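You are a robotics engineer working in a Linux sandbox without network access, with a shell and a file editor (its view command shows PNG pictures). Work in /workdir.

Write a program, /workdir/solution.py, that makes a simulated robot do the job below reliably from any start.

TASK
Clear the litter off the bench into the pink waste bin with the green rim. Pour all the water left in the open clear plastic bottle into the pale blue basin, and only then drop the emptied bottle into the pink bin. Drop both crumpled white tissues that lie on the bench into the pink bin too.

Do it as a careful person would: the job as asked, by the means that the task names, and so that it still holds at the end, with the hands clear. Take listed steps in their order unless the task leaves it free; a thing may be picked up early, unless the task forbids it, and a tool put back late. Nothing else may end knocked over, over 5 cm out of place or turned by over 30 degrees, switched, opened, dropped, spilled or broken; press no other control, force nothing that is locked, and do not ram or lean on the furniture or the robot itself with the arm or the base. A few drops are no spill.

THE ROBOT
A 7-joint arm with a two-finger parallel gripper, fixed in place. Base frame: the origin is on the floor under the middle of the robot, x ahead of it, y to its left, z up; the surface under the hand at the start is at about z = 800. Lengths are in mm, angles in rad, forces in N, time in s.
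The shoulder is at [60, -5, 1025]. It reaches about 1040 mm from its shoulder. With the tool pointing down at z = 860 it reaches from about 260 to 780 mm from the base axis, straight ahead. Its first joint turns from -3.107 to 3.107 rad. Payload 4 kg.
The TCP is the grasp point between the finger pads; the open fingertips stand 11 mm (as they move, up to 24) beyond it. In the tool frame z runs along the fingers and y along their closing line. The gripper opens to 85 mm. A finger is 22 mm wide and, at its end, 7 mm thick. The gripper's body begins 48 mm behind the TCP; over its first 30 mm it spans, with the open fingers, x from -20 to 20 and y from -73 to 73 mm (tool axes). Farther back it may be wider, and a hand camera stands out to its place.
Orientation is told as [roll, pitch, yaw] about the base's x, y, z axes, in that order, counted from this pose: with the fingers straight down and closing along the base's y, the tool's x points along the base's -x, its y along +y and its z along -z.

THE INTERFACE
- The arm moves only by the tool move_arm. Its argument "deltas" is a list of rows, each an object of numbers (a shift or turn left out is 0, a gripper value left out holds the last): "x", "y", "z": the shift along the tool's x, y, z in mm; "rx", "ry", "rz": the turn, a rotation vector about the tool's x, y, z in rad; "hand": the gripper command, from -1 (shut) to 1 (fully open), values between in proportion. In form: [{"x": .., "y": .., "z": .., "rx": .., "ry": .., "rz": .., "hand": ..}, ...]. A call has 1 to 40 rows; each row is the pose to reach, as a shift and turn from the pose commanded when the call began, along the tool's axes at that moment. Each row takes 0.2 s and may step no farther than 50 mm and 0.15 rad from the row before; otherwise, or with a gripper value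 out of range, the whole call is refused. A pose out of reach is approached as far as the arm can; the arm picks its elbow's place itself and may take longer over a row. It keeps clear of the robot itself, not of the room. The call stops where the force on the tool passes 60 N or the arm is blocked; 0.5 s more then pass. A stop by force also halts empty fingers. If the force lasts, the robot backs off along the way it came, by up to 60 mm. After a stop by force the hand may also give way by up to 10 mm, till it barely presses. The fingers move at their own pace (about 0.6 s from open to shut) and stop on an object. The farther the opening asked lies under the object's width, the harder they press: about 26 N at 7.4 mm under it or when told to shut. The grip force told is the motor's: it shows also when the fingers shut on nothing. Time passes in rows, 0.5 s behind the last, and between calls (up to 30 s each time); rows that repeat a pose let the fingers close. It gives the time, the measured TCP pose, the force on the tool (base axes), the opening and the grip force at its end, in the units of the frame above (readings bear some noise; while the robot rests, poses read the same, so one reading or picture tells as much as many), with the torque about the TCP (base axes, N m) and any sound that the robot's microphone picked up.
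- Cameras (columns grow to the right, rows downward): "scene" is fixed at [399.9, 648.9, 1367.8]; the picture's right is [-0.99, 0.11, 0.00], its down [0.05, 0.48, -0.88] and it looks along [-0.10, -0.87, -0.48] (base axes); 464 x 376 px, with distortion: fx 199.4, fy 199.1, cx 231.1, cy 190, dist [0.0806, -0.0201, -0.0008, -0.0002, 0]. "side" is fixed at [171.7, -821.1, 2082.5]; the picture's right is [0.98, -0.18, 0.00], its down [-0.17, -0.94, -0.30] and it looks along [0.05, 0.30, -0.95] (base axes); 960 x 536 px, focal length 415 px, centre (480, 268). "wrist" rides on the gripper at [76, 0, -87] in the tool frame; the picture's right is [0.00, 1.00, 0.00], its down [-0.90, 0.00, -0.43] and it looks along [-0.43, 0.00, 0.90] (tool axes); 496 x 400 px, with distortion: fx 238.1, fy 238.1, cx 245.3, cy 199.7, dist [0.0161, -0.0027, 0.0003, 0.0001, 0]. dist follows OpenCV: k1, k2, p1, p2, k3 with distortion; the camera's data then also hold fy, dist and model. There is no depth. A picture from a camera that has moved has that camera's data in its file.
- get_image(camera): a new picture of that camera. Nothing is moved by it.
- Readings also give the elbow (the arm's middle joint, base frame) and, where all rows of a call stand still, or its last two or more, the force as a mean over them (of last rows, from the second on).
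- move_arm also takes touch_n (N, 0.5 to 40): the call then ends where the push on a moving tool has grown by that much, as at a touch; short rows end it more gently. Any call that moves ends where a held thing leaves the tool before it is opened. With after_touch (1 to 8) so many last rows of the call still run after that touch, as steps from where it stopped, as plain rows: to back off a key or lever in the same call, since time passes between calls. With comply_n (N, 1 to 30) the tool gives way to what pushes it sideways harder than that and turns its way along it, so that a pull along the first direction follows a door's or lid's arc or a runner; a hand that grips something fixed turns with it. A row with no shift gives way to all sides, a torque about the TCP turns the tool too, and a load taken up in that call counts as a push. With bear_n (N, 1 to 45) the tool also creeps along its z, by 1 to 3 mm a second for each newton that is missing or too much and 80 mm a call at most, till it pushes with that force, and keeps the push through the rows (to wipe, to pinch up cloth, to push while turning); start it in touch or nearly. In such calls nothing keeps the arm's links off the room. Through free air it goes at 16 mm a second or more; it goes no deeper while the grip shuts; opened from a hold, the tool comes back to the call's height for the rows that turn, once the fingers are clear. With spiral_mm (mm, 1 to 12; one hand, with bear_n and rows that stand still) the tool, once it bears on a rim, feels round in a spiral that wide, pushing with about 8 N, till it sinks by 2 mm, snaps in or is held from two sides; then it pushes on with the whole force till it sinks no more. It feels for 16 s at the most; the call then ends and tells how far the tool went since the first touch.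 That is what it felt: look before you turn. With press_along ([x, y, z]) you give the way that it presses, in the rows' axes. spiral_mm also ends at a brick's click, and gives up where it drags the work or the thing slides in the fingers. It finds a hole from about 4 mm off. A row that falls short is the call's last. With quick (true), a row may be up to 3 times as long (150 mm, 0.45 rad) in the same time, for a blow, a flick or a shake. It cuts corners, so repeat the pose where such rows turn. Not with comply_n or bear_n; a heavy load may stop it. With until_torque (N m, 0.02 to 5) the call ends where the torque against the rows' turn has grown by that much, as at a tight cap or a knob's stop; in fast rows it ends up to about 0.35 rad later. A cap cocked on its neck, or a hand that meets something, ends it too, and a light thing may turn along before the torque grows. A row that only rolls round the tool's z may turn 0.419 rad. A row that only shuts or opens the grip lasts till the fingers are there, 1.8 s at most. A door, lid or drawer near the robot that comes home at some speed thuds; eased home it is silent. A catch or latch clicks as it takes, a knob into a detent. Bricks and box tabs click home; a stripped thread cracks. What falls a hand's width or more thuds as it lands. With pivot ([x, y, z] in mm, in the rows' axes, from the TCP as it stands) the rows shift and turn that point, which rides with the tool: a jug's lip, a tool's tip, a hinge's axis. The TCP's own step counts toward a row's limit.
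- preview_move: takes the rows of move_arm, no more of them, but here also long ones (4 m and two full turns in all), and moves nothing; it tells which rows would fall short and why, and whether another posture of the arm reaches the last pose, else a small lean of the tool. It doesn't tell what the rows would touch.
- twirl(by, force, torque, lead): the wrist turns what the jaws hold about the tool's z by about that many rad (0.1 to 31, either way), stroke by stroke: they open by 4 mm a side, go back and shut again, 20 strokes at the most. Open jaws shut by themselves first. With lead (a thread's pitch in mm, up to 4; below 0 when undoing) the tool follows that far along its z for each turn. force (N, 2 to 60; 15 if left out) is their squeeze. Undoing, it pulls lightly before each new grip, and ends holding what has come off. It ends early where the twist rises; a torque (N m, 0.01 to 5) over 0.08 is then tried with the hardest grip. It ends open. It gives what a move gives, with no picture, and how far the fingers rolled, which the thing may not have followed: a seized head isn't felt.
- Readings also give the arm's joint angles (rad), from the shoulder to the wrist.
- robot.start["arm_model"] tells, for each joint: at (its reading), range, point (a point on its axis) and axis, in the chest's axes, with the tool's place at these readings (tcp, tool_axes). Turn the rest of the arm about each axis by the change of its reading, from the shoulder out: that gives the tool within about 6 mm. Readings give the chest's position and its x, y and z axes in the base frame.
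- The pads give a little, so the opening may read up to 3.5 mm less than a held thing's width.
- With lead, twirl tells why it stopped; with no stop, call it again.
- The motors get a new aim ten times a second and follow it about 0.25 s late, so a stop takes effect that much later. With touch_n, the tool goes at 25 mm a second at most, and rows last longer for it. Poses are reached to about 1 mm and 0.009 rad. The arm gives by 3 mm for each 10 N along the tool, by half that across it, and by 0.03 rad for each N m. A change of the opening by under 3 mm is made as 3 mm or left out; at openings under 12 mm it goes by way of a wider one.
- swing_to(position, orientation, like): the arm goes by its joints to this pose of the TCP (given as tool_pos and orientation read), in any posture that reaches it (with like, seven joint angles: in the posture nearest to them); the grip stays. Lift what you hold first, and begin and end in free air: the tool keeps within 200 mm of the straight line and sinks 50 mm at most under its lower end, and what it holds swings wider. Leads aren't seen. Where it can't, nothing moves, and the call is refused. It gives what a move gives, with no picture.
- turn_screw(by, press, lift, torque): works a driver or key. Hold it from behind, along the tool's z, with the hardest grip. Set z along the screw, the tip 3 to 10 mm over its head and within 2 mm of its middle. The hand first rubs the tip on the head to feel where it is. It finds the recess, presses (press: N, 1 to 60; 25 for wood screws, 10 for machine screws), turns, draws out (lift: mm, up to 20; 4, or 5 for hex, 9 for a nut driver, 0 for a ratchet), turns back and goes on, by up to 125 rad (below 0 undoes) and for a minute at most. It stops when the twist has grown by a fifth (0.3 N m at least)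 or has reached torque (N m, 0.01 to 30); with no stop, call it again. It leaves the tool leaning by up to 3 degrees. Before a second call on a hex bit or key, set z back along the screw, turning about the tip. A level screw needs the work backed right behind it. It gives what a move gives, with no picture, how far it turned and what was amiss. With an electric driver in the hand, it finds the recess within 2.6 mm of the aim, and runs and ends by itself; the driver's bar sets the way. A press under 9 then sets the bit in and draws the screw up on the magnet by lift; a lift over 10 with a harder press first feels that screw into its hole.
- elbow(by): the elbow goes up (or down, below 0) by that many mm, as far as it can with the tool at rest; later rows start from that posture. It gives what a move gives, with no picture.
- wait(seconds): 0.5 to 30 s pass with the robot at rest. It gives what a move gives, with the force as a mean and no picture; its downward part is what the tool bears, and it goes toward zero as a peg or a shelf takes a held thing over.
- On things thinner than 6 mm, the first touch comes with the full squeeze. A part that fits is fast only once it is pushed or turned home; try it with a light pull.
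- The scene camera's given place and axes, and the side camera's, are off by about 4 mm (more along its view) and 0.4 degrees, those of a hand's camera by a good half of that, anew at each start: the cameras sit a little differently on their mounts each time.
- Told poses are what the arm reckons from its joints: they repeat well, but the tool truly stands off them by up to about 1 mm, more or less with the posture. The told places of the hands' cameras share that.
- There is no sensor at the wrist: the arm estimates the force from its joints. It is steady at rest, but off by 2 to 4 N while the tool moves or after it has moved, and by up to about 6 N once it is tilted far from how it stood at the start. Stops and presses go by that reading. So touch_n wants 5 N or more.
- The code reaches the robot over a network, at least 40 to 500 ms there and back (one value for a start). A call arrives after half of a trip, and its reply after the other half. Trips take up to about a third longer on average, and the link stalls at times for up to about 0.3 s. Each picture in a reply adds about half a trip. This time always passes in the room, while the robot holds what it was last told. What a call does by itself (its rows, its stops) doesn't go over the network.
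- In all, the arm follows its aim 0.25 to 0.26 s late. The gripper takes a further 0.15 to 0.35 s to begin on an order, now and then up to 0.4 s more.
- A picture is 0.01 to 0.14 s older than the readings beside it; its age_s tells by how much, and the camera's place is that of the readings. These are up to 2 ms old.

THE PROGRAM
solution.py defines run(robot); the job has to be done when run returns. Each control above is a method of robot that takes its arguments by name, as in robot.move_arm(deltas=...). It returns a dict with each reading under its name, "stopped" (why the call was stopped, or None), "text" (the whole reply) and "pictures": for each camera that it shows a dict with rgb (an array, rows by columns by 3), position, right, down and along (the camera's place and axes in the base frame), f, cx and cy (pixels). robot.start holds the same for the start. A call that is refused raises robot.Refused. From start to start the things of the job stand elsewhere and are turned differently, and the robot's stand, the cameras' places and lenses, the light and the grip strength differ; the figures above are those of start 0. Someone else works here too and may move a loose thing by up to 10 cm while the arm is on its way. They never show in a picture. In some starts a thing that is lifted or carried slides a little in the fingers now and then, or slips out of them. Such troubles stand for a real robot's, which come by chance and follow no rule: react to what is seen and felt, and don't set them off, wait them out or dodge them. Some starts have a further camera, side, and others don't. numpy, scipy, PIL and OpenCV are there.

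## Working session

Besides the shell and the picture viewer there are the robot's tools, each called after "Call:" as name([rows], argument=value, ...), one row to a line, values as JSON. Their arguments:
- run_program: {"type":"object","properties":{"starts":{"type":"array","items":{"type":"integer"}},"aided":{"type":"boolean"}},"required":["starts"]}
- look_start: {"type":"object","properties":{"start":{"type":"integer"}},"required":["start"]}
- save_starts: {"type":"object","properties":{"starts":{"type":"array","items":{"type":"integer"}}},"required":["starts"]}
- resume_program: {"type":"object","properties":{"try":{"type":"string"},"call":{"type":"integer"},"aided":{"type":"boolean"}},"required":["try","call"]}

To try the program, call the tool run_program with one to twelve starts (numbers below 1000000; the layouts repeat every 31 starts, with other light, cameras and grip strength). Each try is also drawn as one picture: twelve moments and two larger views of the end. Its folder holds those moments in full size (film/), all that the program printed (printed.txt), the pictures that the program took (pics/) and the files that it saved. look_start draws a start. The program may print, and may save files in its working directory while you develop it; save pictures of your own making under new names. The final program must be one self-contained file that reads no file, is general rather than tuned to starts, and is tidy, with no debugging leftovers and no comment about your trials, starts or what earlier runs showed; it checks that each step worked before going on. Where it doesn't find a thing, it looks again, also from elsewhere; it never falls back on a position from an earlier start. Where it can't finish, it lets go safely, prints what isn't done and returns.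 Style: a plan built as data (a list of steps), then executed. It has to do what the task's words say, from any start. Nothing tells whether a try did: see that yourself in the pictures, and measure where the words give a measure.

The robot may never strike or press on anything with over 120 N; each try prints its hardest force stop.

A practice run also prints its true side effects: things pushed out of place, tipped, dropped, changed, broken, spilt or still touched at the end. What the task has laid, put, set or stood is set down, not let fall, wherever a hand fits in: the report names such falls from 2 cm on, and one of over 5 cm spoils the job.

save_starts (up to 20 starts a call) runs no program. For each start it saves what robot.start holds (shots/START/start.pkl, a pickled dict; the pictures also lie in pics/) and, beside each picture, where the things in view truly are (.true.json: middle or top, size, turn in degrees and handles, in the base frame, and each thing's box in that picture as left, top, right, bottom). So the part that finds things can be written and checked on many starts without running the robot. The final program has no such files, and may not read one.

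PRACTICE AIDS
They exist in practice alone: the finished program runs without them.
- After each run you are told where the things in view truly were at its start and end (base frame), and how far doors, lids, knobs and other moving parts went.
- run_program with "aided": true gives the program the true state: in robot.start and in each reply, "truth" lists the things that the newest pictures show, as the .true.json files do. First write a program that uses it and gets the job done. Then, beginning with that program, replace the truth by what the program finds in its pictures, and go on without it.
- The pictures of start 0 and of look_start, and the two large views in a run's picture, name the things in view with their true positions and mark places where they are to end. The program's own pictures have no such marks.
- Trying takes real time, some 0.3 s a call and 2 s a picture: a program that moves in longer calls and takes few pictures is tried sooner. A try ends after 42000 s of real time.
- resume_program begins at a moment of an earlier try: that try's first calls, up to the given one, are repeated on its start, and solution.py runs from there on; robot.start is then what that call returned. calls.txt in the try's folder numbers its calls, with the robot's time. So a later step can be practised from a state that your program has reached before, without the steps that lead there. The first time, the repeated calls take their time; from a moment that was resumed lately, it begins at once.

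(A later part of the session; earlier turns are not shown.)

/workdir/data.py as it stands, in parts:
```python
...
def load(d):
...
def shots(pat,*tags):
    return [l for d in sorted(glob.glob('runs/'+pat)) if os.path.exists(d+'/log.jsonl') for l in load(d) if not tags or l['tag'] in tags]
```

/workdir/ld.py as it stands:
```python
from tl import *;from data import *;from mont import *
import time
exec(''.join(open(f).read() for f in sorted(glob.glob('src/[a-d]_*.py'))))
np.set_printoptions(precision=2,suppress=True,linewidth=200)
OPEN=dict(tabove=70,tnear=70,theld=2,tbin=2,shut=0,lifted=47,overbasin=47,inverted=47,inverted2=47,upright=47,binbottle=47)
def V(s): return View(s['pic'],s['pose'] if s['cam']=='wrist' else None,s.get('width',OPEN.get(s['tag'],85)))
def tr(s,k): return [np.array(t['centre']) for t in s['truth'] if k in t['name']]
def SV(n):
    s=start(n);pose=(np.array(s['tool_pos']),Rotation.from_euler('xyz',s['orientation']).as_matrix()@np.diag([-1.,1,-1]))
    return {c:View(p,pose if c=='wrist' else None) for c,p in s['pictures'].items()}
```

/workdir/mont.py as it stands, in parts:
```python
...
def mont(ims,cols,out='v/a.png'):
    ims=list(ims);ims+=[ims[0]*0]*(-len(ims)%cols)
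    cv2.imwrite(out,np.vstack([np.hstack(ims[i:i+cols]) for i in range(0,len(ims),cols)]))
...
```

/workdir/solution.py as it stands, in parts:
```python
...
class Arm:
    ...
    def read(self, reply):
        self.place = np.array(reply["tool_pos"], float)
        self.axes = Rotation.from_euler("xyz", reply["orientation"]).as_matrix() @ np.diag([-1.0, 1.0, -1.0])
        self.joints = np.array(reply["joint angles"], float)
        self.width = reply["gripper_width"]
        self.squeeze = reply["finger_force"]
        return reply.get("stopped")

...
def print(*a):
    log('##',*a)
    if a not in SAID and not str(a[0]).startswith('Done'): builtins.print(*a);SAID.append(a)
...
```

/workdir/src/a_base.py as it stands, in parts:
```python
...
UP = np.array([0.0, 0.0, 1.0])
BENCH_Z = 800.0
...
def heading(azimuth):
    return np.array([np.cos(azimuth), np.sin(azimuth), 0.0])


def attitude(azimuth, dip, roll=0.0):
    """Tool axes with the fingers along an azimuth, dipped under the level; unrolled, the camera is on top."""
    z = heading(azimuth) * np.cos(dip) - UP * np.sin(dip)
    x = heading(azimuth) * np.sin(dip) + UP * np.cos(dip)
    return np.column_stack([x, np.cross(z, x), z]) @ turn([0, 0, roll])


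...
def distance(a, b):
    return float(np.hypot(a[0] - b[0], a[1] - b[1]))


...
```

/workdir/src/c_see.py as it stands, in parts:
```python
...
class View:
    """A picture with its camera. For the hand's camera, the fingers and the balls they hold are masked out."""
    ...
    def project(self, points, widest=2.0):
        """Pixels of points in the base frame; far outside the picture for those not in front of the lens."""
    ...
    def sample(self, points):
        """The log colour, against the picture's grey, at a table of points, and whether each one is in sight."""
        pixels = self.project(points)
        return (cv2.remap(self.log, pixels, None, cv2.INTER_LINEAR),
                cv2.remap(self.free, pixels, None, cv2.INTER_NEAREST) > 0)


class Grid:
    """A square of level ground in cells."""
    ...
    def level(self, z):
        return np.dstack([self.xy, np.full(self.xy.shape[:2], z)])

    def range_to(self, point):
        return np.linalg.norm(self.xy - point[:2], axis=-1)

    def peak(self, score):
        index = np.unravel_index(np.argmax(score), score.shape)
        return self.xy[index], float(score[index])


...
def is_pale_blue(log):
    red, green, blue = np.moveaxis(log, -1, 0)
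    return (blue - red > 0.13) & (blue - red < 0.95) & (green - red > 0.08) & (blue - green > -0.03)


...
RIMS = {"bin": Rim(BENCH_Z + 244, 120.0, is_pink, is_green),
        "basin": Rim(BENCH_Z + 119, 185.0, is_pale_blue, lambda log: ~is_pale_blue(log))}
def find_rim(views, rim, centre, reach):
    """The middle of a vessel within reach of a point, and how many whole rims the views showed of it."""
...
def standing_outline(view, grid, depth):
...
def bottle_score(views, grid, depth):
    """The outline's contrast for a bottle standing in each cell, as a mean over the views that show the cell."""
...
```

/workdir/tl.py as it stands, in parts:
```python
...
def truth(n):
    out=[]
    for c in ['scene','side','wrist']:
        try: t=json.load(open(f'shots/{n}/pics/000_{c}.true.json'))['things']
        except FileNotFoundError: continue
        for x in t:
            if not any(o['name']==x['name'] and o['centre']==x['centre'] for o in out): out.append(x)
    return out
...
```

Call:
run_program(starts=[217,218,219,220,221,222,223,224,225,226,241,243])

```text
start 217: the program ran to its end; ended at 188 s after 92 calls; force stops 0; side effects: none; picture: runs/010_start217/film.png
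truly, at the start (base frame, mm): empty water bottle middle [124.0, -401.0, 879.0], turned -35.0 degrees; pale blue basin middle [192.0, -733.0, 866.0], turned 128.0 degrees; pink waste bin middle [553.0, -338.0, 929.0], turned 136.0 degrees; crumpled tissue middle [295.0, -214.0, 812.0], its own corners [[288.0, -236.0, 805.0], [236.0, -245.0, 823.0], [335.0, -167.0, 819.0], [343.0, -175.0, 800.0]], 26% lying open; crumpled tissue middle [-15.0, -517.0, 812.0], its own corners [[37.0, -501.0, 808.0], [13.0, -477.0, 816.0], [-72.0, -518.0, 816.0], [-36.0, -572.0, 800.0]], 35% lying open
truly, at the end (base frame, mm): empty water bottle middle [556.0, -323.0, 829.0], turned -97.0 degrees; pale blue basin middle [192.0, -733.0, 866.0], turned 128.0 degrees; pink waste bin middle [553.0, -338.0, 929.0], turned 136.0 degrees; crumpled tissue middle [530.0, -362.0, 824.0], its own corners [[514.0, -348.0, 832.0], [469.0, -355.0, 828.0], [583.0, -381.0, 844.0], [584.0, -369.0, 812.0]], 22% lying open; crumpled tissue middle [557.0, -375.0, 809.0], its own corners [[609.0, -383.0, 804.0], [595.0, -399.0, 822.0], [512.0, -374.0, 817.0], [511.0, -343.0, 804.0]], 25% lying open
truly, parts that move: green bench drawer slides from 0 (shut) to 330 (open) mm: 0 at the start, 0 to 0 on the way, 0 at the end; blue bench drawer slides from 0 (shut) to 330 (open) mm: 0 at the start, 0 to 0 on the way, 0 at the end; spray bottle trigger turns from 0 (shut) to 20 (open) degrees: -0 at the start, -0 to -0 on the way, -0 at the end

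start 218: the program ran to its end; ended at 205 s after 91 calls; force stops 0; side effects: none; picture: runs/010_start218/film.png
truly, at the start (base frame, mm): empty water bottle middle [80.0, -419.0, 879.0], turned -40.0 degrees; pale blue basin middle [140.0, -776.0, 866.0], turned -135.0 degrees; pink waste bin middle [489.0, -312.0, 929.0], turned 136.0 degrees; crumpled tissue middle [260.0, -249.0, 812.0], its own corners [[253.0, -272.0, 805.0], [201.0, -281.0, 823.0], [299.0, -202.0, 819.0], [307.0, -211.0, 800.0]], 26% lying open; crumpled tissue middle [-51.0, -552.0, 812.0], its own corners [[2.0, -536.0, 808.0], [-23.0, -512.0, 816.0], [-107.0, -553.0, 816.0], [-71.0, -608.0, 800.0]], 35% lying open
truly, at the end (base frame, mm): empty water bottle middle [490.0, -291.0, 829.0], turned -87.0 degrees; pale blue basin middle [140.0, -776.0, 866.0], turned -135.0 degrees; pink waste bin middle [489.0, -312.0, 929.0], turned 136.0 degrees; crumpled tissue middle [499.0, -304.0, 852.0], its own corners [[489.0, -326.0, 848.0], [520.0, -364.0, 840.0], [487.0, -253.0, 881.0], [482.0, -250.0, 848.0]], 22% lying open; crumpled tissue middle [516.0, -337.0, 816.0], its own corners [[570.0, -337.0, 813.0], [551.0, -306.0, 821.0], [467.0, -315.0, 812.0], [481.0, -384.0, 804.0]], 31% lying open
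truly, parts that move: spray bottle trigger turns from 0 (shut) to 20 (open) degrees: -0 at the start, -0 to -0 on the way, -0 at the end

start 219: the program ran to its end; ended at 206 s after 93 calls; force stops 0; side effects: none; picture: runs/010_start219/film.png
truly, at the start (base frame, mm): empty water bottle middle [92.0, -420.0, 879.0], turned -73.0 degrees; pale blue basin middle [258.0, -844.0, 866.0], turned -48.0 degrees; pink waste bin middle [475.0, -435.0, 929.0], turned -61.0 degrees; crumpled tissue middle [295.0, -284.0, 812.0], its own corners [[288.0, -307.0, 805.0], [236.0, -316.0, 823.0], [335.0, -237.0, 819.0], [343.0, -246.0, 800.0]], 26% lying open; crumpled tissue middle [-15.0, -587.0, 812.0], its own corners [[37.0, -571.0, 808.0], [13.0, -548.0, 816.0], [-72.0, -589.0, 816.0], [-36.0, -643.0, 800.0]], 35% lying open
truly, at the end (base frame, mm): empty water bottle middle [472.0, -443.0, 829.0], turned -120.0 degrees; pale blue basin middle [258.0, -844.0, 866.0], turned -48.0 degrees; pink waste bin middle [475.0, -435.0, 929.0], turned -61.0 degrees; crumpled tissue middle [501.0, -391.0, 818.0], its own corners [[511.0, -403.0, 832.0], [559.0, -416.0, 822.0], [460.0, -349.0, 825.0], [446.0, -371.0, 816.0]], 22% lying open; crumpled tissue middle [488.0, -422.0, 828.0], its own corners [[520.0, -468.0, 850.0], [535.0, -431.0, 804.0], [462.0, -384.0, 804.0], [427.0, -424.0, 856.0]], 38% lying open
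truly, parts that move: green bench drawer slides from 0 (shut) to 330 (open) mm: 0 at the start, 0 to 0 on the way, 0 at the end; blue bench drawer slides from 0 (shut) to 330 (open) mm: 0 at the start, 0 to 0 on the way, 0 at the end; spray bottle trigger turns from 0 (shut) to 20 (open) degrees: -0 at the start, -0 to -0 on the way, -0 at the end

start 220: the program ran to its end; ended at 198 s after 98 calls; force stops 0; side effects: none; picture: runs/010_start220/film.png
truly, at the start (base frame, mm): empty water bottle middle [297.0, -431.0, 879.0], turned 47.0 degrees; pale blue basin middle [175.0, -741.0, 866.0], turned -135.0 degrees; pink waste bin middle [513.0, -297.0, 929.0], turned -132.0 degrees; crumpled tissue middle [295.0, -214.0, 812.0], its own corners [[288.0, -236.0, 805.0], [236.0, -245.0, 823.0], [335.0, -167.0, 819.0], [343.0, -175.0, 800.0]], 26% lying open; crumpled tissue middle [-15.0, -517.0, 812.0], its own corners [[37.0, -501.0, 808.0], [13.0, -477.0, 816.0], [-72.0, -518.0, 816.0], [-36.0, -572.0, 800.0]], 35% lying open
truly, at the end (base frame, mm): empty water bottle middle [516.0, -287.0, 829.0], turned 88.0 degrees; pale blue basin middle [175.0, -741.0, 866.0], turned -135.0 degrees; pink waste bin middle [514.0, -297.0, 929.0], turned -132.0 degrees; crumpled tissue middle [522.0, -261.0, 848.0], its own corners [[517.0, -272.0, 860.0], [548.0, -297.0, 893.0], [512.0, -210.0, 824.0], [485.0, -228.0, 814.0]], 21% lying open; crumpled tissue middle [531.0, -337.0, 815.0], its own corners [[581.0, -327.0, 804.0], [563.0, -307.0, 828.0], [483.0, -319.0, 818.0], [495.0, -355.0, 804.0]], 28% lying open
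truly, parts that move: blue bench drawer slides from 0 (shut) to 330 (open) mm: 0 at the start, 0 to 0 on the way, 0 at the end; green bench drawer slides from 0 (shut) to 330 (open) mm: 0 at the start, 0 to 0 on the way, 0 at the end; spray bottle trigger turns from 0 (shut) to 20 (open) degrees: -0 at the start, -0 to -0 on the way, -0 at the end; cream cleaner flip lid turns from 0 (shut) to 150 (open) degrees: -0 at the start, -0 to -0 on the way, -0 at the end; second cream cleaner flip lid turns from 0 (shut) to 150 (open) degrees: -0 at the start, -0 to -0 on the way, -0 at the end

start 221: the program ran to its end; ended at 216 s after 92 calls; force stops 0; side effects: none; picture: runs/010_start221/film.png
truly, at the start (base frame, mm): empty water bottle middle [100.0, -390.0, 879.0], turned 123.0 degrees; pale blue basin middle [217.0, -745.0, 866.0], turned -119.0 degrees; pink waste bin middle [540.0, -356.0, 929.0], turned 93.0 degrees; crumpled tissue middle [260.0, -249.0, 812.0], its own corners [[253.0, -272.0, 805.0], [201.0, -281.0, 823.0], [299.0, -202.0, 819.0], [307.0, -211.0, 800.0]], 26% lying open; crumpled tissue middle [-51.0, -552.0, 812.0], its own corners [[2.0, -536.0, 808.0], [-23.0, -512.0, 816.0], [-107.0, -553.0, 816.0], [-71.0, -608.0, 800.0]], 35% lying open
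truly, at the end (base frame, mm): empty water bottle middle [545.0, -355.0, 829.0], turned 88.0 degrees; pale blue basin middle [217.0, -745.0, 866.0], turned -119.0 degrees; pink waste bin middle [540.0, -356.0, 929.0], turned 92.0 degrees; crumpled tissue middle [543.0, -302.0, 814.0], its own corners [[517.0, -312.0, 807.0], [487.0, -291.0, 813.0], [603.0, -303.0, 811.0], [590.0, -337.0, 809.0]], 25% lying open; crumpled tissue middle [541.0, -399.0, 812.0], its own corners [[593.0, -402.0, 805.0], [578.0, -417.0, 827.0], [505.0, -395.0, 840.0], [491.0, -371.0, 804.0]], 25% lying open
truly, parts that move: blue bench drawer slides from 0 (shut) to 330 (open) mm: 0 at the start, 0 to 0 on the way, 0 at the end; spray bottle trigger turns from 0 (shut) to 20 (open) degrees: -0 at the start, -0 to -0 on the way, -0 at the end
STOPPED take_tissue/grip stopped in row 1: the held thing left the tool; the commanded pose is now the measured one

start 222: the program ran to its end; ended at 207 s after 95 calls; force stops 0; side effects: none; picture: runs/010_start222/film.png
truly, at the start (base frame, mm): empty water bottle middle [28.0, -423.0, 879.0], turned -153.0 degrees; pale blue basin middle [168.0, -744.0, 866.0], turned -52.0 degrees; pink waste bin middle [442.0, -415.0, 929.0], turned -44.0 degrees; crumpled tissue middle [260.0, -249.0, 812.0], its own corners [[253.0, -272.0, 805.0], [201.0, -281.0, 823.0], [299.0, -202.0, 819.0], [307.0, -211.0, 800.0]], 26% lying open; crumpled tissue middle [-51.0, -552.0, 812.0], its own corners [[2.0, -536.0, 808.0], [-23.0, -512.0, 816.0], [-107.0, -553.0, 816.0], [-71.0, -608.0, 800.0]], 35% lying open
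truly, at the end (base frame, mm): empty water bottle middle [439.0, -424.0, 829.0], turned -104.0 degrees; pale blue basin middle [168.0, -744.0, 866.0], turned -52.0 degrees; pink waste bin middle [443.0, -415.0, 929.0], turned -44.0 degrees; crumpled tissue middle [437.0, -382.0, 827.0], its own corners [[418.0, -391.0, 823.0], [379.0, -357.0, 819.0], [488.0, -384.0, 817.0], [494.0, -402.0, 838.0]], 25% lying open; crumpled tissue middle [463.0, -387.0, 813.0], its own corners [[513.0, -403.0, 821.0], [506.0, -387.0, 804.0], [432.0, -365.0, 804.0], [418.0, -383.0, 824.0]], 23% lying open
truly, parts that move: green bench drawer slides from 0 (shut) to 330 (open) mm: 0 at the start, 0 to 0 on the way, 0 at the end; blue bench drawer slides from 0 (shut) to 330 (open) mm: 0 at the start, 0 to 0 on the way, 0 at the end; spray bottle trigger turns from 0 (shut) to 20 (open) degrees: -0 at the start, -0 to -0 on the way, -0 at the end

start 223: the program ran to its end; ended at 208 s after 94 calls; force stops 0; side effects: none; picture: runs/010_start223/film.png
truly, at the start (base frame, mm): empty water bottle middle [54.0, -462.0, 879.0], turned 67.0 degrees; pale blue basin middle [179.0, -780.0, 866.0], turned 43.0 degrees; pink waste bin middle [446.0, -448.0, 929.0], turned 124.0 degrees; crumpled tissue middle [260.0, -249.0, 812.0], its own corners [[253.0, -272.0, 805.0], [201.0, -281.0, 823.0], [299.0, -202.0, 819.0], [307.0, -211.0, 800.0]], 26% lying open; crumpled tissue middle [-51.0, -552.0, 812.0], its own corners [[2.0, -536.0, 808.0], [-23.0, -512.0, 816.0], [-107.0, -553.0, 816.0], [-71.0, -608.0, 800.0]], 35% lying open
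truly, at the end (base frame, mm): empty water bottle middle [445.0, -460.0, 829.0], turned 72.0 degrees; pale blue basin middle [179.0, -780.0, 866.0], turned 43.0 degrees; pink waste bin middle [446.0, -448.0, 929.0], turned 124.0 degrees; crumpled tissue middle [457.0, -393.0, 819.0], its own corners [[438.0, -387.0, 834.0], [398.0, -387.0, 808.0], [504.0, -426.0, 823.0], [513.0, -405.0, 831.0]], 19% lying open; crumpled tissue middle [457.0, -422.0, 815.0], its own corners [[503.0, -445.0, 828.0], [501.0, -422.0, 811.0], [424.0, -398.0, 804.0], [404.0, -421.0, 817.0]], 24% lying open
truly, parts that move: blue bench drawer slides from 0 (shut) to 330 (open) mm: 0 at the start, 0 to 0 on the way, 0 at the end; spray bottle trigger turns from 0 (shut) to 20 (open) degrees: -0 at the start, -0 to -0 on the way, -0 at the end

start 224: the program ran to its end; ended at 208 s after 93 calls; force stops 0; side effects: none; picture: runs/010_start224/film.png
truly, at the start (base frame, mm): empty water bottle middle [243.0, -535.0, 879.0], turned 164.0 degrees; pale blue basin middle [175.0, -811.0, 866.0], turned -135.0 degrees; pink waste bin middle [457.0, -448.0, 929.0], turned 54.0 degrees; crumpled tissue middle [295.0, -285.0, 812.0], its own corners [[288.0, -307.0, 805.0], [236.0, -316.0, 823.0], [335.0, -237.0, 819.0], [343.0, -246.0, 800.0]], 26% lying open; crumpled tissue middle [-15.0, -587.0, 812.0], its own corners [[37.0, -571.0, 808.0], [12.0, -548.0, 816.0], [-72.0, -589.0, 816.0], [-36.0, -643.0, 800.0]], 35% lying open
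truly, at the end (base frame, mm): empty water bottle middle [461.0, -436.0, 829.0], turned 74.0 degrees; pale blue basin middle [175.0, -811.0, 866.0], turned -135.0 degrees; pink waste bin middle [457.0, -449.0, 929.0], turned 54.0 degrees; crumpled tissue middle [471.0, -413.0, 840.0], its own corners [[471.0, -391.0, 837.0], [458.0, -389.0, 804.0], [462.0, -463.0, 867.0], [436.0, -440.0, 877.0]], 19% lying open; crumpled tissue middle [438.0, -484.0, 812.0], its own corners [[485.0, -507.0, 805.0], [468.0, -513.0, 826.0], [411.0, -473.0, 839.0], [406.0, -440.0, 804.0]], 23% lying open
truly, parts that move: spray bottle trigger turns from 0 (shut) to 20 (open) degrees: -0 at the start, -0 to -0 on the way, -0 at the end; second cream cleaner flip lid turns from 0 (shut) to 150 (open) degrees: -0 at the start, -0 to -0 on the way, -0 at the end

start 225: the program ran to its end; ended at 194 s after 103 calls; force stops 0; side effects: none; picture: runs/010_start225/film.png
truly, at the start (base frame, mm): empty water bottle middle [310.0, -410.0, 879.0], turned 39.0 degrees; pale blue basin middle [220.0, -786.0, 866.0], turned -43.0 degrees; pink waste bin middle [579.0, -285.0, 929.0], turned 5.0 degrees; crumpled tissue middle [295.0, -214.0, 812.0], its own corners [[288.0, -236.0, 805.0], [236.0, -245.0, 823.0], [335.0, -167.0, 819.0], [343.0, -175.0, 800.0]], 26% lying open; crumpled tissue middle [-15.0, -517.0, 812.0], its own corners [[37.0, -501.0, 808.0], [13.0, -477.0, 816.0], [-72.0, -518.0, 816.0], [-36.0, -572.0, 800.0]], 35% lying open
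truly, at the end (base frame, mm): empty water bottle middle [579.0, -263.0, 829.0], turned -82.0 degrees; pale blue basin middle [220.0, -786.0, 866.0], turned -43.0 degrees; pink waste bin middle [580.0, -285.0, 929.0], turned 5.0 degrees; crumpled tissue middle [553.0, -305.0, 837.0], its own corners [[534.0, -299.0, 838.0], [496.0, -317.0, 848.0], [611.0, -309.0, 853.0], [609.0, -286.0, 832.0]], 21% lying open; crumpled tissue middle [565.0, -313.0, 815.0], its own corners [[617.0, -323.0, 812.0], [604.0, -284.0, 820.0], [521.0, -296.0, 827.0], [540.0, -359.0, 812.0]], 29% lying open
truly, parts that move: spray bottle trigger turns from 0 (shut) to 20 (open) degrees: -0 at the start, -0 to -0 on the way, -0 at the end

start 226: the program ran to its end; ended at 219 s after 100 calls; force stops 0; side effects: none; picture: runs/010_start226/film.png
truly, at the start (base frame, mm): empty water bottle middle [81.0, -355.0, 879.0], turned -75.0 degrees; pale blue basin middle [175.0, -741.0, 866.0], turned -135.0 degrees; pink waste bin middle [470.0, -416.0, 929.0], turned 170.0 degrees; crumpled tissue middle [295.0, -214.0, 812.0], its own corners [[288.0, -236.0, 805.0], [236.0, -245.0, 823.0], [335.0, -167.0, 819.0], [343.0, -175.0, 800.0]], 26% lying open; crumpled tissue middle [-15.0, -517.0, 812.0], its own corners [[37.0, -501.0, 808.0], [13.0, -477.0, 816.0], [-72.0, -518.0, 816.0], [-36.0, -572.0, 800.0]], 35% lying open
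truly, at the end (base frame, mm): empty water bottle middle [473.0, -412.0, 829.0], turned -106.0 degrees; pale blue basin middle [175.0, -741.0, 866.0], turned -135.0 degrees; pink waste bin middle [470.0, -416.0, 929.0], turned 170.0 degrees; crumpled tissue middle [455.0, -449.0, 825.0], its own corners [[438.0, -434.0, 837.0], [392.0, -448.0, 833.0], [507.0, -464.0, 841.0], [513.0, -444.0, 817.0]], 23% lying open; crumpled tissue middle [470.0, -457.0, 808.0], its own corners [[523.0, -464.0, 804.0], [508.0, -481.0, 816.0], [425.0, -461.0, 814.0], [425.0, -424.0, 804.0]], 25% lying open
truly, parts that move: blue bench drawer slides from 0 (shut) to 330 (open) mm: 0 at the start, 0 to 0 on the way, 0 at the end; green bench drawer slides from 0 (shut) to 330 (open) mm: 0 at the start, 0 to 0 on the way, 0 at the end; spray bottle trigger turns from 0 (shut) to 20 (open) degrees: -0 at the start, -0 to -0 on the way, -0 at the end; cream cleaner flip lid turns from 0 (shut) to 150 (open) degrees: -0 at the start, -0 to -0 on the way, -0 at the end; second cream cleaner flip lid turns from 0 (shut) to 150 (open) degrees: -0 at the start, -0 to -0 on the way, -0 at the end; conditioner bottle flip lid turns from 0 (shut) to 150 (open) degrees: -0 at the start, -0 to -0 on the way, -0 at the end

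start 241: the program ran to its end; ended at 188 s after 90 calls; force stops 0; side effects: none; picture: runs/010_start241/film.png
truly, at the start (base frame, mm): empty water bottle middle [133.0, -511.0, 879.0], turned 152.0 degrees; pale blue basin middle [266.0, -730.0, 866.0], turned -43.0 degrees; pink waste bin middle [553.0, -400.0, 929.0], turned 115.0 degrees; crumpled tissue middle [295.0, -284.0, 812.0], its own corners [[288.0, -307.0, 805.0], [236.0, -316.0, 823.0], [335.0, -237.0, 819.0], [343.0, -246.0, 800.0]], 26% lying open; crumpled tissue middle [-15.0, -587.0, 812.0], its own corners [[37.0, -571.0, 808.0], [13.0, -548.0, 816.0], [-72.0, -589.0, 816.0], [-36.0, -643.0, 800.0]], 35% lying open
truly, at the end (base frame, mm): empty water bottle middle [558.0, -397.0, 829.0], turned -99.0 degrees; pale blue basin middle [266.0, -730.0, 866.0], turned -43.0 degrees; pink waste bin middle [554.0, -400.0, 929.0], turned 115.0 degrees; crumpled tissue middle [540.0, -432.0, 822.0], its own corners [[523.0, -422.0, 811.0], [480.0, -417.0, 819.0], [597.0, -431.0, 838.0], [600.0, -430.0, 815.0]], 18% lying open; crumpled tissue middle [571.0, -448.0, 812.0], its own corners [[621.0, -428.0, 805.0], [613.0, -443.0, 825.0], [536.0, -451.0, 843.0], [526.0, -452.0, 810.0]], 23% lying open
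truly, parts that move: green bench drawer slides from 0 (shut) to 330 (open) mm: 0 at the start, 0 to 0 on the way, 0 at the end; blue bench drawer slides from 0 (shut) to 330 (open) mm: 0 at the start, 0 to 0 on the way, 0 at the end; spray bottle trigger turns from 0 (shut) to 20 (open) degrees: -0 at the start, -0 to -0 on the way, -0 at the end

start 243: the program ran to its end; ended at 182 s after 91 calls; force stops 0; side effects: none; picture: runs/010_start243/film.png
truly, at the start (base frame, mm): empty water bottle middle [236.0, -347.0, 879.0], turned 92.0 degrees; pale blue basin middle [255.0, -745.0, 866.0], turned 40.0 degrees; pink waste bin middle [613.0, -327.0, 929.0], turned -179.0 degrees; crumpled tissue middle [331.0, -249.0, 812.0], its own corners [[323.0, -272.0, 805.0], [272.0, -281.0, 823.0], [370.0, -202.0, 819.0], [378.0, -211.0, 800.0]], 26% lying open; crumpled tissue middle [20.0, -552.0, 812.0], its own corners [[73.0, -536.0, 808.0], [48.0, -512.0, 816.0], [-36.0, -553.0, 816.0], [-1.0, -608.0, 800.0]], 35% lying open
truly, at the end (base frame, mm): empty water bottle middle [611.0, -308.0, 828.0], turned 102.0 degrees; pale blue basin middle [255.0, -745.0, 866.0], turned 40.0 degrees; pink waste bin middle [614.0, -327.0, 929.0], turned -179.0 degrees; crumpled tissue middle [600.0, -354.0, 825.0], its own corners [[573.0, -349.0, 823.0], [543.0, -374.0, 821.0], [647.0, -338.0, 859.0], [651.0, -324.0, 829.0]], 21% lying open; crumpled tissue middle [626.0, -360.0, 815.0], its own corners [[676.0, -348.0, 805.0], [655.0, -326.0, 826.0], [570.0, -347.0, 816.0], [624.0, -407.0, 804.0]], 32% lying open
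truly, parts that move: blue bench drawer slides from 0 (shut) to 330 (open) mm: 0 at the start, 0 to 0 on the way, 0 at the end; green bench drawer slides from 0 (shut) to 330 (open) mm: 0 at the start, 0 to 0 on the way, 0 at the end; spray bottle trigger turns from 0 (shut) to 20 (open) degrees: -0 at the start, -0 to -0 on the way, -0 at the end; cream cleaner flip lid turns from 0 (shut) to 150 (open) degrees: -0 at the start, -0 to -0 on the way, -0 at the end; second cream cleaner flip lid turns from 0 (shut) to 150 (open) degrees: -0 at the start, -0 to -0 on the way, -0 at the end
```

```bash
cd /workdir && cp solution.py v/dev_010.py && cat > sumr.py <<'EOF'
import sys,glob,re,numpy as np
for d in sorted(glob.glob('runs/'+sys.argv[1])):
    L=open(d+'/out.txt').read().split('\n')
    g=lambda k:[l for l in L if l.startswith('    '+k)]
    vec=lambda l:np.array(re.search(r'\[(.*?)\]',l).group(1).split(),float)
    B=g('find_bottle');fb=[f"{l.split()[-3]}/{np.linalg.norm(vec(l)-vec(B[0])):.0f}" for l in B]
    bc=[l.split()[-1][:-2] for l in g('bin_contents')]
    w=[l.split(']')[2].split()[:2] for l in L if re.match(r'\d+ take_\w+/grip',l)]
    rim=[]
    for k in (' bin ',' basin '):
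        R=[l for l in g('find_rim') if k in l and 'sight' in l];rim.append(f"{max(np.linalg.norm(vec(l)-vec(R[0])) for l in R):.0f}/{min(float(l.split()[-3]) for l in R):.2f}")
    W=[vec(l) for l in g('water_shade')];ws=[f'{(b-a).max():.2f}' for a,b in zip(W,W[1:])]
    T=[','.join(re.findall(r'\[(\d+) \[',l)[:3]) or '-' for l in g('find_tissues')]
    print(d[9:].replace('start',''),'B',*fb,'| W',*ws,'| bin',*bc,'| w',*['/'.join(x) for x in w],'| rim',*rim,'| T',*T)
EOF
python3 sumr.py '010*'; cat > m3.py <<'EOF'
from ld import *
import sys
ims=[]
for d in sorted(glob.glob('runs/'+sys.argv[1])):
    S=[s for s in load(d) if s['cam']=='wrist' and s['tag'].startswith('pour')]
    for s in (S[0],S[-1]):
        im=cv2.resize(s['pic']['rgb'][20:380,140:350,::-1],None,fx=.75,fy=.75,interpolation=cv2.INTER_AREA);cv2.putText(im,d[14:],(3,18),0,.6,(0,0,255),2);ims.append(im)
mont(ims,12)
EOF
python3 m3.py '010*'
```

```text
217 B 0.21/0 0.25/14 0.31/8 0.20/24 | W 0.29 | bin 6124 9344 10224 | w 46.4/15.4 2.0/41.8 2.0/41.6 | rim 13/0.20 11/0.36 | T 281,192,36 297 330 173 238 -
218 B 0.24/0 0.24/2 0.31/2 0.19/20 | W 0.28 | bin 7132 10616 11024 | w 46.4/16.5 1.9/35.1 1.9/34.7 | rim 6/0.30 24/0.26 | T 277,222 297 344 221 257 3
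219 B 0.26/0 0.24/9 0.29/3 0.20/26 | W 0.28 | bin 7460 7444 12172 | w 46.8/10.8 2.0/25.8 2.0/25.2 | rim 9/0.26 31/0.26 | T 211,154,5 271 290 184 228 50 -
220 B 0.23/0 0.21/10 0.26/4 0.16/8 | W 0.28 | bin 8140 11696 12408 | w 46.1/16.7 1.9/43.7 1.9/43.9 | rim 9/0.32 3/0.73 | T 235,167,9 256 285 174 232 -
221 B 0.24/0 0.25/7 0.31/4 0.19/21 | W 0.26 | bin 5656 8948 11724 | w 47.2/9.2 2.0/24.8 2.0/24.5 | rim 9/0.21 11/0.35 | T 236,167,33 259 259 158 212 -
222 B 0.23/0 0.26/9 0.29/5 0.18/14 | W 0.31 | bin 7352 9996 10676 | w 46.4/9.2 2.0/23.3 2.0/24.0 | rim 13/0.30 6/0.50 | T 271,183,3 302 352 208 248 30 -
223 B 0.22/0 0.22/6 0.27/1 0.18/15 | W 0.28 | bin 6204 9460 11512 | w 46.1/11.9 2.0/41.1 2.0/41.0 | rim 9/0.30 6/0.41 | T 263,182,1 281 302 181 239 41 -
224 B 0.20/0 0.17/14 0.21/1 0.11/25 | W 0.28 | bin 7568 9584 10932 | w 45.5/11.1 2.1/26.1 2.1/25.7 | rim 11/0.27 6/0.33 | T 256,151 258 289 205,8 226 27 -
225 B 0.25/0 0.23/13 0.29/11 0.14/18 | W 0.30 | bin 6716 9260 10104 | w 46.4/15.3 2.0/34.5 2.0/35.0 | rim 13/0.32 6/0.50 | T 268,178,59 283 287 176 248 8,2
226 B 0.26/0 0.25/9 0.32/6 0.24/16 | W 0.29 | bin 7052 10996 11564 | w 45.6/14.4 2.0/42.4 2.0/42.4 | rim 13/0.31 6/0.44 | T 259,171,10 285 345 168 234 38 -
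241 B 0.20/0 0.22/11 0.22/5 0.13/9 | W 0.28 | bin 6764 7852 10052 | w 46.0/9.1 2.1/28.1 2.1/13.3 | rim 9/0.17 4/0.46 | T 199,155,33 263 293 159 224 16,4,3
243 B 0.27/0 0.25/9 0.32/5 0.22/11 | W 0.31 | bin 6520 7744 9448 | w 46.0/10.4 2.0/24.7 2.0/24.3 | rim 9/0.19 15/0.31 | T 250,166,57 277 331 181 242 3
```

View /workdir/v/a.png

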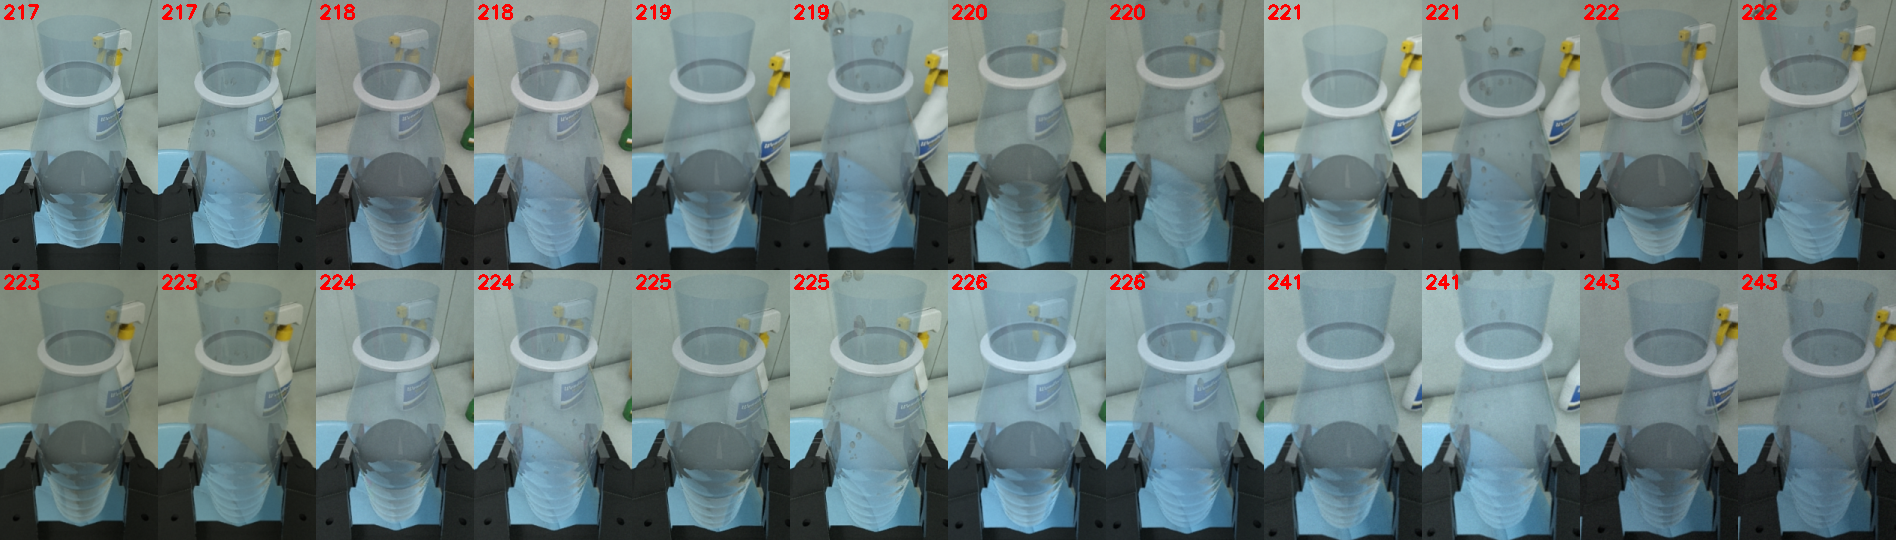

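```bash
cd /workdir && cat >> ld.py <<'EOF'
def tagged(pat,key):
    return [s for s in shots(pat) if key in s['tag'] and s['cam']=='wrist']
EOF
cat > t_n.py <<'EOF'
from ld import *
def neck_score(view,grid,h,r,d=4.):
    top=grid.level(BENCH_Z+h);ray=top-view.origin
    ahead=ray*[1,1,0];ahead/=np.linalg.norm(ahead,axis=-1,keepdims=True)+1e-6;aside=np.cross(UP,ahead)
    shade=lambda p:view.sample(p)[0].mean(-1)
    steps=[]
    for a in np.linspace(-1.3,1.3,9):
        out=np.sin(a)*aside-np.cos(a)*ahead
        on=top+r*out;off=d*(out-UP*np.cos(a)*.7)
        steps.append(np.clip(shade(on)-np.maximum(shade(on+off),shade(on-off)),-.1,.2))
    return np.mean(steps,0)
D=[]
for d in sorted(glob.glob('runs/00[589]*')):
    S=[s for s in load(d) if 'sight_bottle' in s['tag'] or s['tag'] in('hover','before','between')][-3:]
    D.append([(V(s),tr(s,'bottle')[0][:2]) for s in S])
for h,r in ((137,14),(139,14),(141,14),(139,13),(139,15),(143,14)):
    for k,nm in ((1,'before'),(2,'between')):
        E=[]
        for row in D:
            v,b=row[k];g=Grid(b,40,1.);m=neck_score(v,g,h,r);c,sc=g.peak(m);u=b-v.origin[:2];u/=np.linalg.norm(u);e=c-b
            E.append([e@u,e[1]*u[0]-e[0]*u[1],sc,g.peak(np.where(g.range_to(c)>15,m,-1))[1]])
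        E=np.array(E);print(h,r,nm,'along',E[:,0].mean().round(1),E[:,0].std().round(1),'side',np.abs(E[:,1]).max().round(1),'sc',E[:,2].min().round(2),np.median(E[:,2]).round(2),'next',E[:,3].max().round(2))
EOF
python3 t_n.py
cat > t_v.py <<'EOF'
from ld import *
for key,k in (('sight_bottle','bin'),('sight_bottle','basin'),('sight_tissue','bin'),('sight_tissue','basin'),('search_tissues','bin'),('search_tissues','basin')):
    R=[]
    for s in tagged('00[89]*',key):
        t=tr(s,k)
        if not t: continue
        t=t[0][:2];v=V(s);c,sc=find_rim([v],RIMS[k],t+[3,3],150);st=find_rim([v],RIMS[k],t+[3,3],6)[1]
        mv=find_rim([v],RIMS[k],t+60*heading(np.random.rand()*7)[:2],6)[1]
        R.append((distance(c,t),sc,st,mv))
    R=np.array(R);G=R[R[:,1]>.15];print(key,k,len(R),len(G),'maxerr',G[:,0].max().round(),'gain still',np.percentile(G[:,1]-G[:,2],[50,90,100]),'gain moved60',np.percentile(G[:,1]-G[:,3],[0,10,50]))
EOF
python3 t_v.py
```

```text
137 14 before along 10.4 4.3 side 4.7 sc 0.12 0.19 next 0.06
137 14 between along 4.1 8.5 side 4.6 sc 0.09 0.17 next 0.13
139 14 before along 6.8 4.0 side 5.4 sc 0.12 0.18 next 0.07
139 14 between along 2.1 7.9 side 4.7 sc 0.1 0.16 next 0.13
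141 14 before along 3.1 3.8 side 5.3 sc 0.12 0.18 next 0.06
141 14 between along -0.4 9.7 side 24.0 sc 0.09 0.16 next 0.13
139 13 before along 5.4 4.3 side 5.0 sc 0.12 0.19 next 0.08
139 13 between along 0.9 7.8 side 5.1 sc 0.1 0.17 next 0.15
139 15 before along 8.4 3.8 side 5.9 sc 0.12 0.18 next 0.06
139 15 between along 2.9 10.3 side 25.3 sc 0.09 0.16 next 0.11
143 14 before along -0.5 3.6 side 5.6 sc 0.12 0.17 next 0.08
143 14 between along -2.6 8.4 side 23.3 sc 0.08 0.15 next 0.12
sight_bottle bin 48 16 maxerr 33.0 gain still [0.19 0.32 0.42] gain moved60 [0.27 0.32 0.52]
sight_bottle basin 48 29 maxerr 111.0 gain still [0.11 0.17 0.22] gain moved60 [0.1  0.17 0.26]Traceback (most recent call last):
  File "/workdir/t_v.py", line 10, in <module>
    R=np.array(R);G=R[R[:,1]>.15];print(key,k,len(R),len(G),'maxerr',G[:,0].max().round(),'gain still',np.percentile(G[:,1]-G[:,2],[50,90,100]),'gain moved60',np.percentile(G[:,1]-G[:,3],[0,10,50]))
                                                                     ~~~~~~~~~~^^
    return umr_maximum(a, axis, None, out, keepdims, initial, where)
ValueError: zero-size array to reduction operation maximum which has no identity
```

```bash
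cd /workdir && cat > t_v.py <<'EOF'
from ld import *
LOAD=np.array([[*(attitude(0,.35).T@UP*h),r] for h,r in ((-55, 25), (0, 25), (25, 25), (70, 15))])
ims=[]
for d in sorted(glob.glob('runs/00[89]*')+glob.glob('runs/010*')):
    L=load(d);s=[s for s in L if 'over_basin' in s['tag'] and s['cam']=='wrist'][0]
    t=np.array([x for x in truth(int(d.split('start')[1])%31) if 'basin' in x['name']][0]['centre'][:2])
    v=View(s['pic'],s['pose'],s['width'],LOAD);c,sc=find_rim([v],RIMS['basin'],t+[3,3],150)
    sv=[View(x['pic']) for x in L if 'over_basin' in x['tag'] and x['cam']=='scene'][:1];c2,sc2=find_rim(sv,RIMS['basin'],t,150)
    print(d[14:],f'{distance(c,t):.0f}/{sc:.2f} scene {distance(c2,t):.0f}/{sc2:.2f};',end=' ')
    im=s['pic']['rgb'][:,:,::-1].copy();m=is_pale_blue(v.log)&(v.free>0);im[m]=(255,0,0);im[v.free==0]//=3;ims.append(cv2.resize(im,(248,200),interpolation=cv2.INTER_AREA))
mont(ims,7)
EOF
python3 t_v.py
```

```text
201 4/0.14 scene 7/0.70; 202 4/0.15 scene 27/0.36; 203 9/0.15 scene 43/0.36; 204 4/0.15 scene 69/0.33; 205 4/0.15 scene 47/0.33; 206 0/0.15 scene 59/0.45; 207 4/0.14 scene 27/0.26; 208 9/0.15 scene 7/0.55; 209 11/0.15 scene 7/0.46; 210 4/0.15 scene 8/0.69; 211 4/0.15 scene 3/0.46; 212 4/0.15 scene 6/0.57; 213 8/0.15 scene 6/0.61; 214 9/0.14 scene 3/0.60; 215 9/0.15 scene 5/0.67; 216 14/0.14 scene 6/0.58; 217 6/0.15 scene 32/0.39; 218 4/0.15 scene 9/0.60; 219 8/0.15 scene 14/0.49; 220 9/0.14 scene 9/0.46; 221 6/0.15 scene 5/0.61; 222 8/0.15 scene 13/0.68; 223 4/0.15 scene 4/0.40; 224 4/0.15 scene 1/0.71; 225 9/0.16 scene 5/0.77; 226 8/0.15 scene 4/0.61; 241 9/0.15 scene 59/0.34; 243 4/0.15 scene 27/0.46; 
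```

View /workdir/v/a.png

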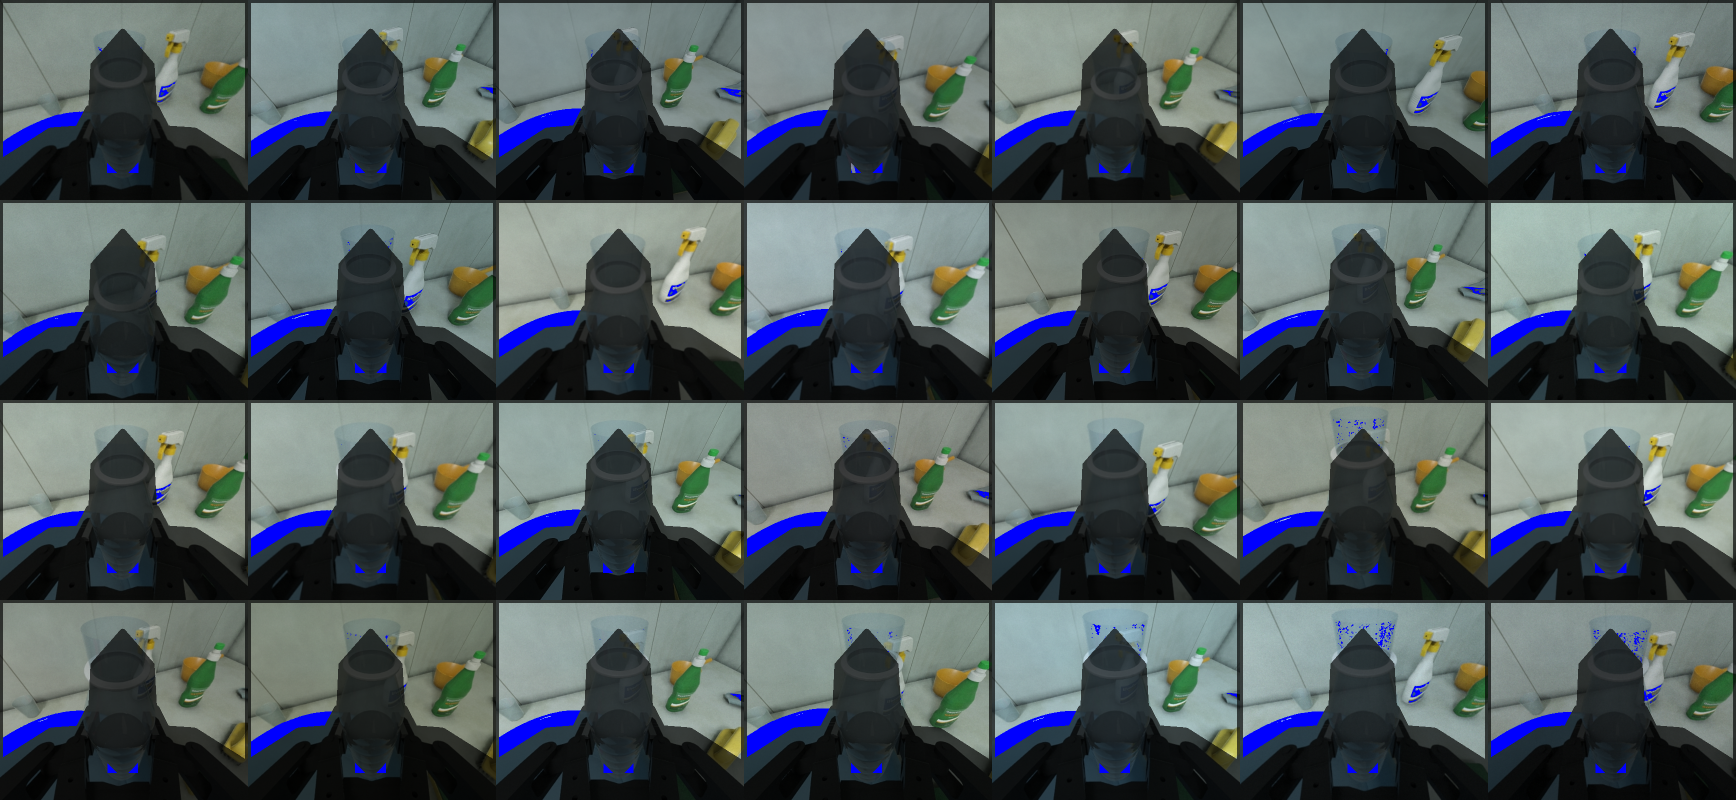

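```bash
cd /workdir && cat > t_n.py <<'EOF'
from ld import *
def neck_score(view,grid,h,r,d=4.):
    top=grid.level(BENCH_Z+h);ray=top-view.origin
    ahead=ray*[1,1,0];ahead/=np.linalg.norm(ahead,axis=-1,keepdims=True)+1e-6;aside=np.cross(UP,ahead)
    shade=lambda p:view.sample(p)[0].mean(-1)
    steps=[]
    for a in np.linspace(-1.3,1.3,9):
        out=np.sin(a)*aside-np.cos(a)*ahead
        on=top+r*out;off=d*(out-UP*np.cos(a)*.7)
        steps.append(np.clip(shade(on)-np.maximum(shade(on+off),shade(on-off)),-.1,.2))
    return np.mean(steps,0)
D=[];ims=[]
for d in sorted(glob.glob('runs/00[589]*')+glob.glob('runs/010*')):
    S=[s for s in load(d) if 'sight_bottle' in s['tag'] or s['tag'] in('hover','before','between')][-3:]
    t=np.array([x for x in truth(int(d.split('start')[1])%31) if 'bottle' in x['name']][0]['centre'][:2])
    D.append([(V(s),t,s) for s in S])
for k,nm in ((0,'hover'),(1,'before'),(2,'between')):
  for wn in (0,.5,1):
    E=[]
    for row in D:
        v,b,s=row[k];g=Grid(b,50,1.);m=(bottle_score([v],g,7.)+bottle_score([v],g,3.5))/2+wn*neck_score(v,g,142,14);m[g.range_to(v.origin)<30]=-1
        c,sc=g.peak(m);u=b-v.origin[:2];u/=np.linalg.norm(u);e=c-b
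        E.append([e@u,e[1]*u[0]-e[0]*u[1],sc])
    E=np.array(E);print(nm,wn,'along',np.percentile(E[:,0],[0,10,50,90,100]).round(),'side',np.abs(E[:,1]).max().round(1),'sc',E[:,2].min().round(2),np.median(E[:,2]).round(2))
    if k==2 and wn==0:
        for i in np.argsort(E[:,2])[:4]:
            v,b,s=D[i][2];im=s['pic']['rgb'][:,:,::-1].copy();im[v.free==0]//=2
            for facing in standing_outline(v,Grid(b,0,1.),3.5):
                for a,o in facing:
                    for p,col in ((a,(0,0,255)),(o,(0,255,0))): cv2.circle(im,tuple(map(int,v.project(p)[0,0])),2,col,-1)
            ims.append(im)
mont(ims,4)
EOF
python3 t_n.py
```

```text
hover 0 along [ 1.  3.  6.  9. 11.] side 4.6 sc 0.13 0.2
hover 0.5 along [-3. -1.  1.  4.  5.] side 4.2 sc 0.18 0.27
hover 1 along [-4. -2.  1.  3.  5.] side 4.2 sc 0.27 0.35
before 0 along [-5. -3.  1.  3.  6.] side 3.9 sc 0.18 0.28
before 0.5 along [-7. -2.  1.  5.  8.] side 3.9 sc 0.28 0.36
before 1 along [-7. -2.  1.  5.  8.] side 3.9 sc 0.37 0.44
between 0 along [ 4.  7. 15. 22. 25.] side 4.9 sc 0.1 0.18
between 0.5 along [-2. -0.  4. 18. 26.] side 4.9 sc 0.1 0.19
between 1 along [-2. -2.  2.  5. 11.] side 4.9 sc 0.13 0.26
```

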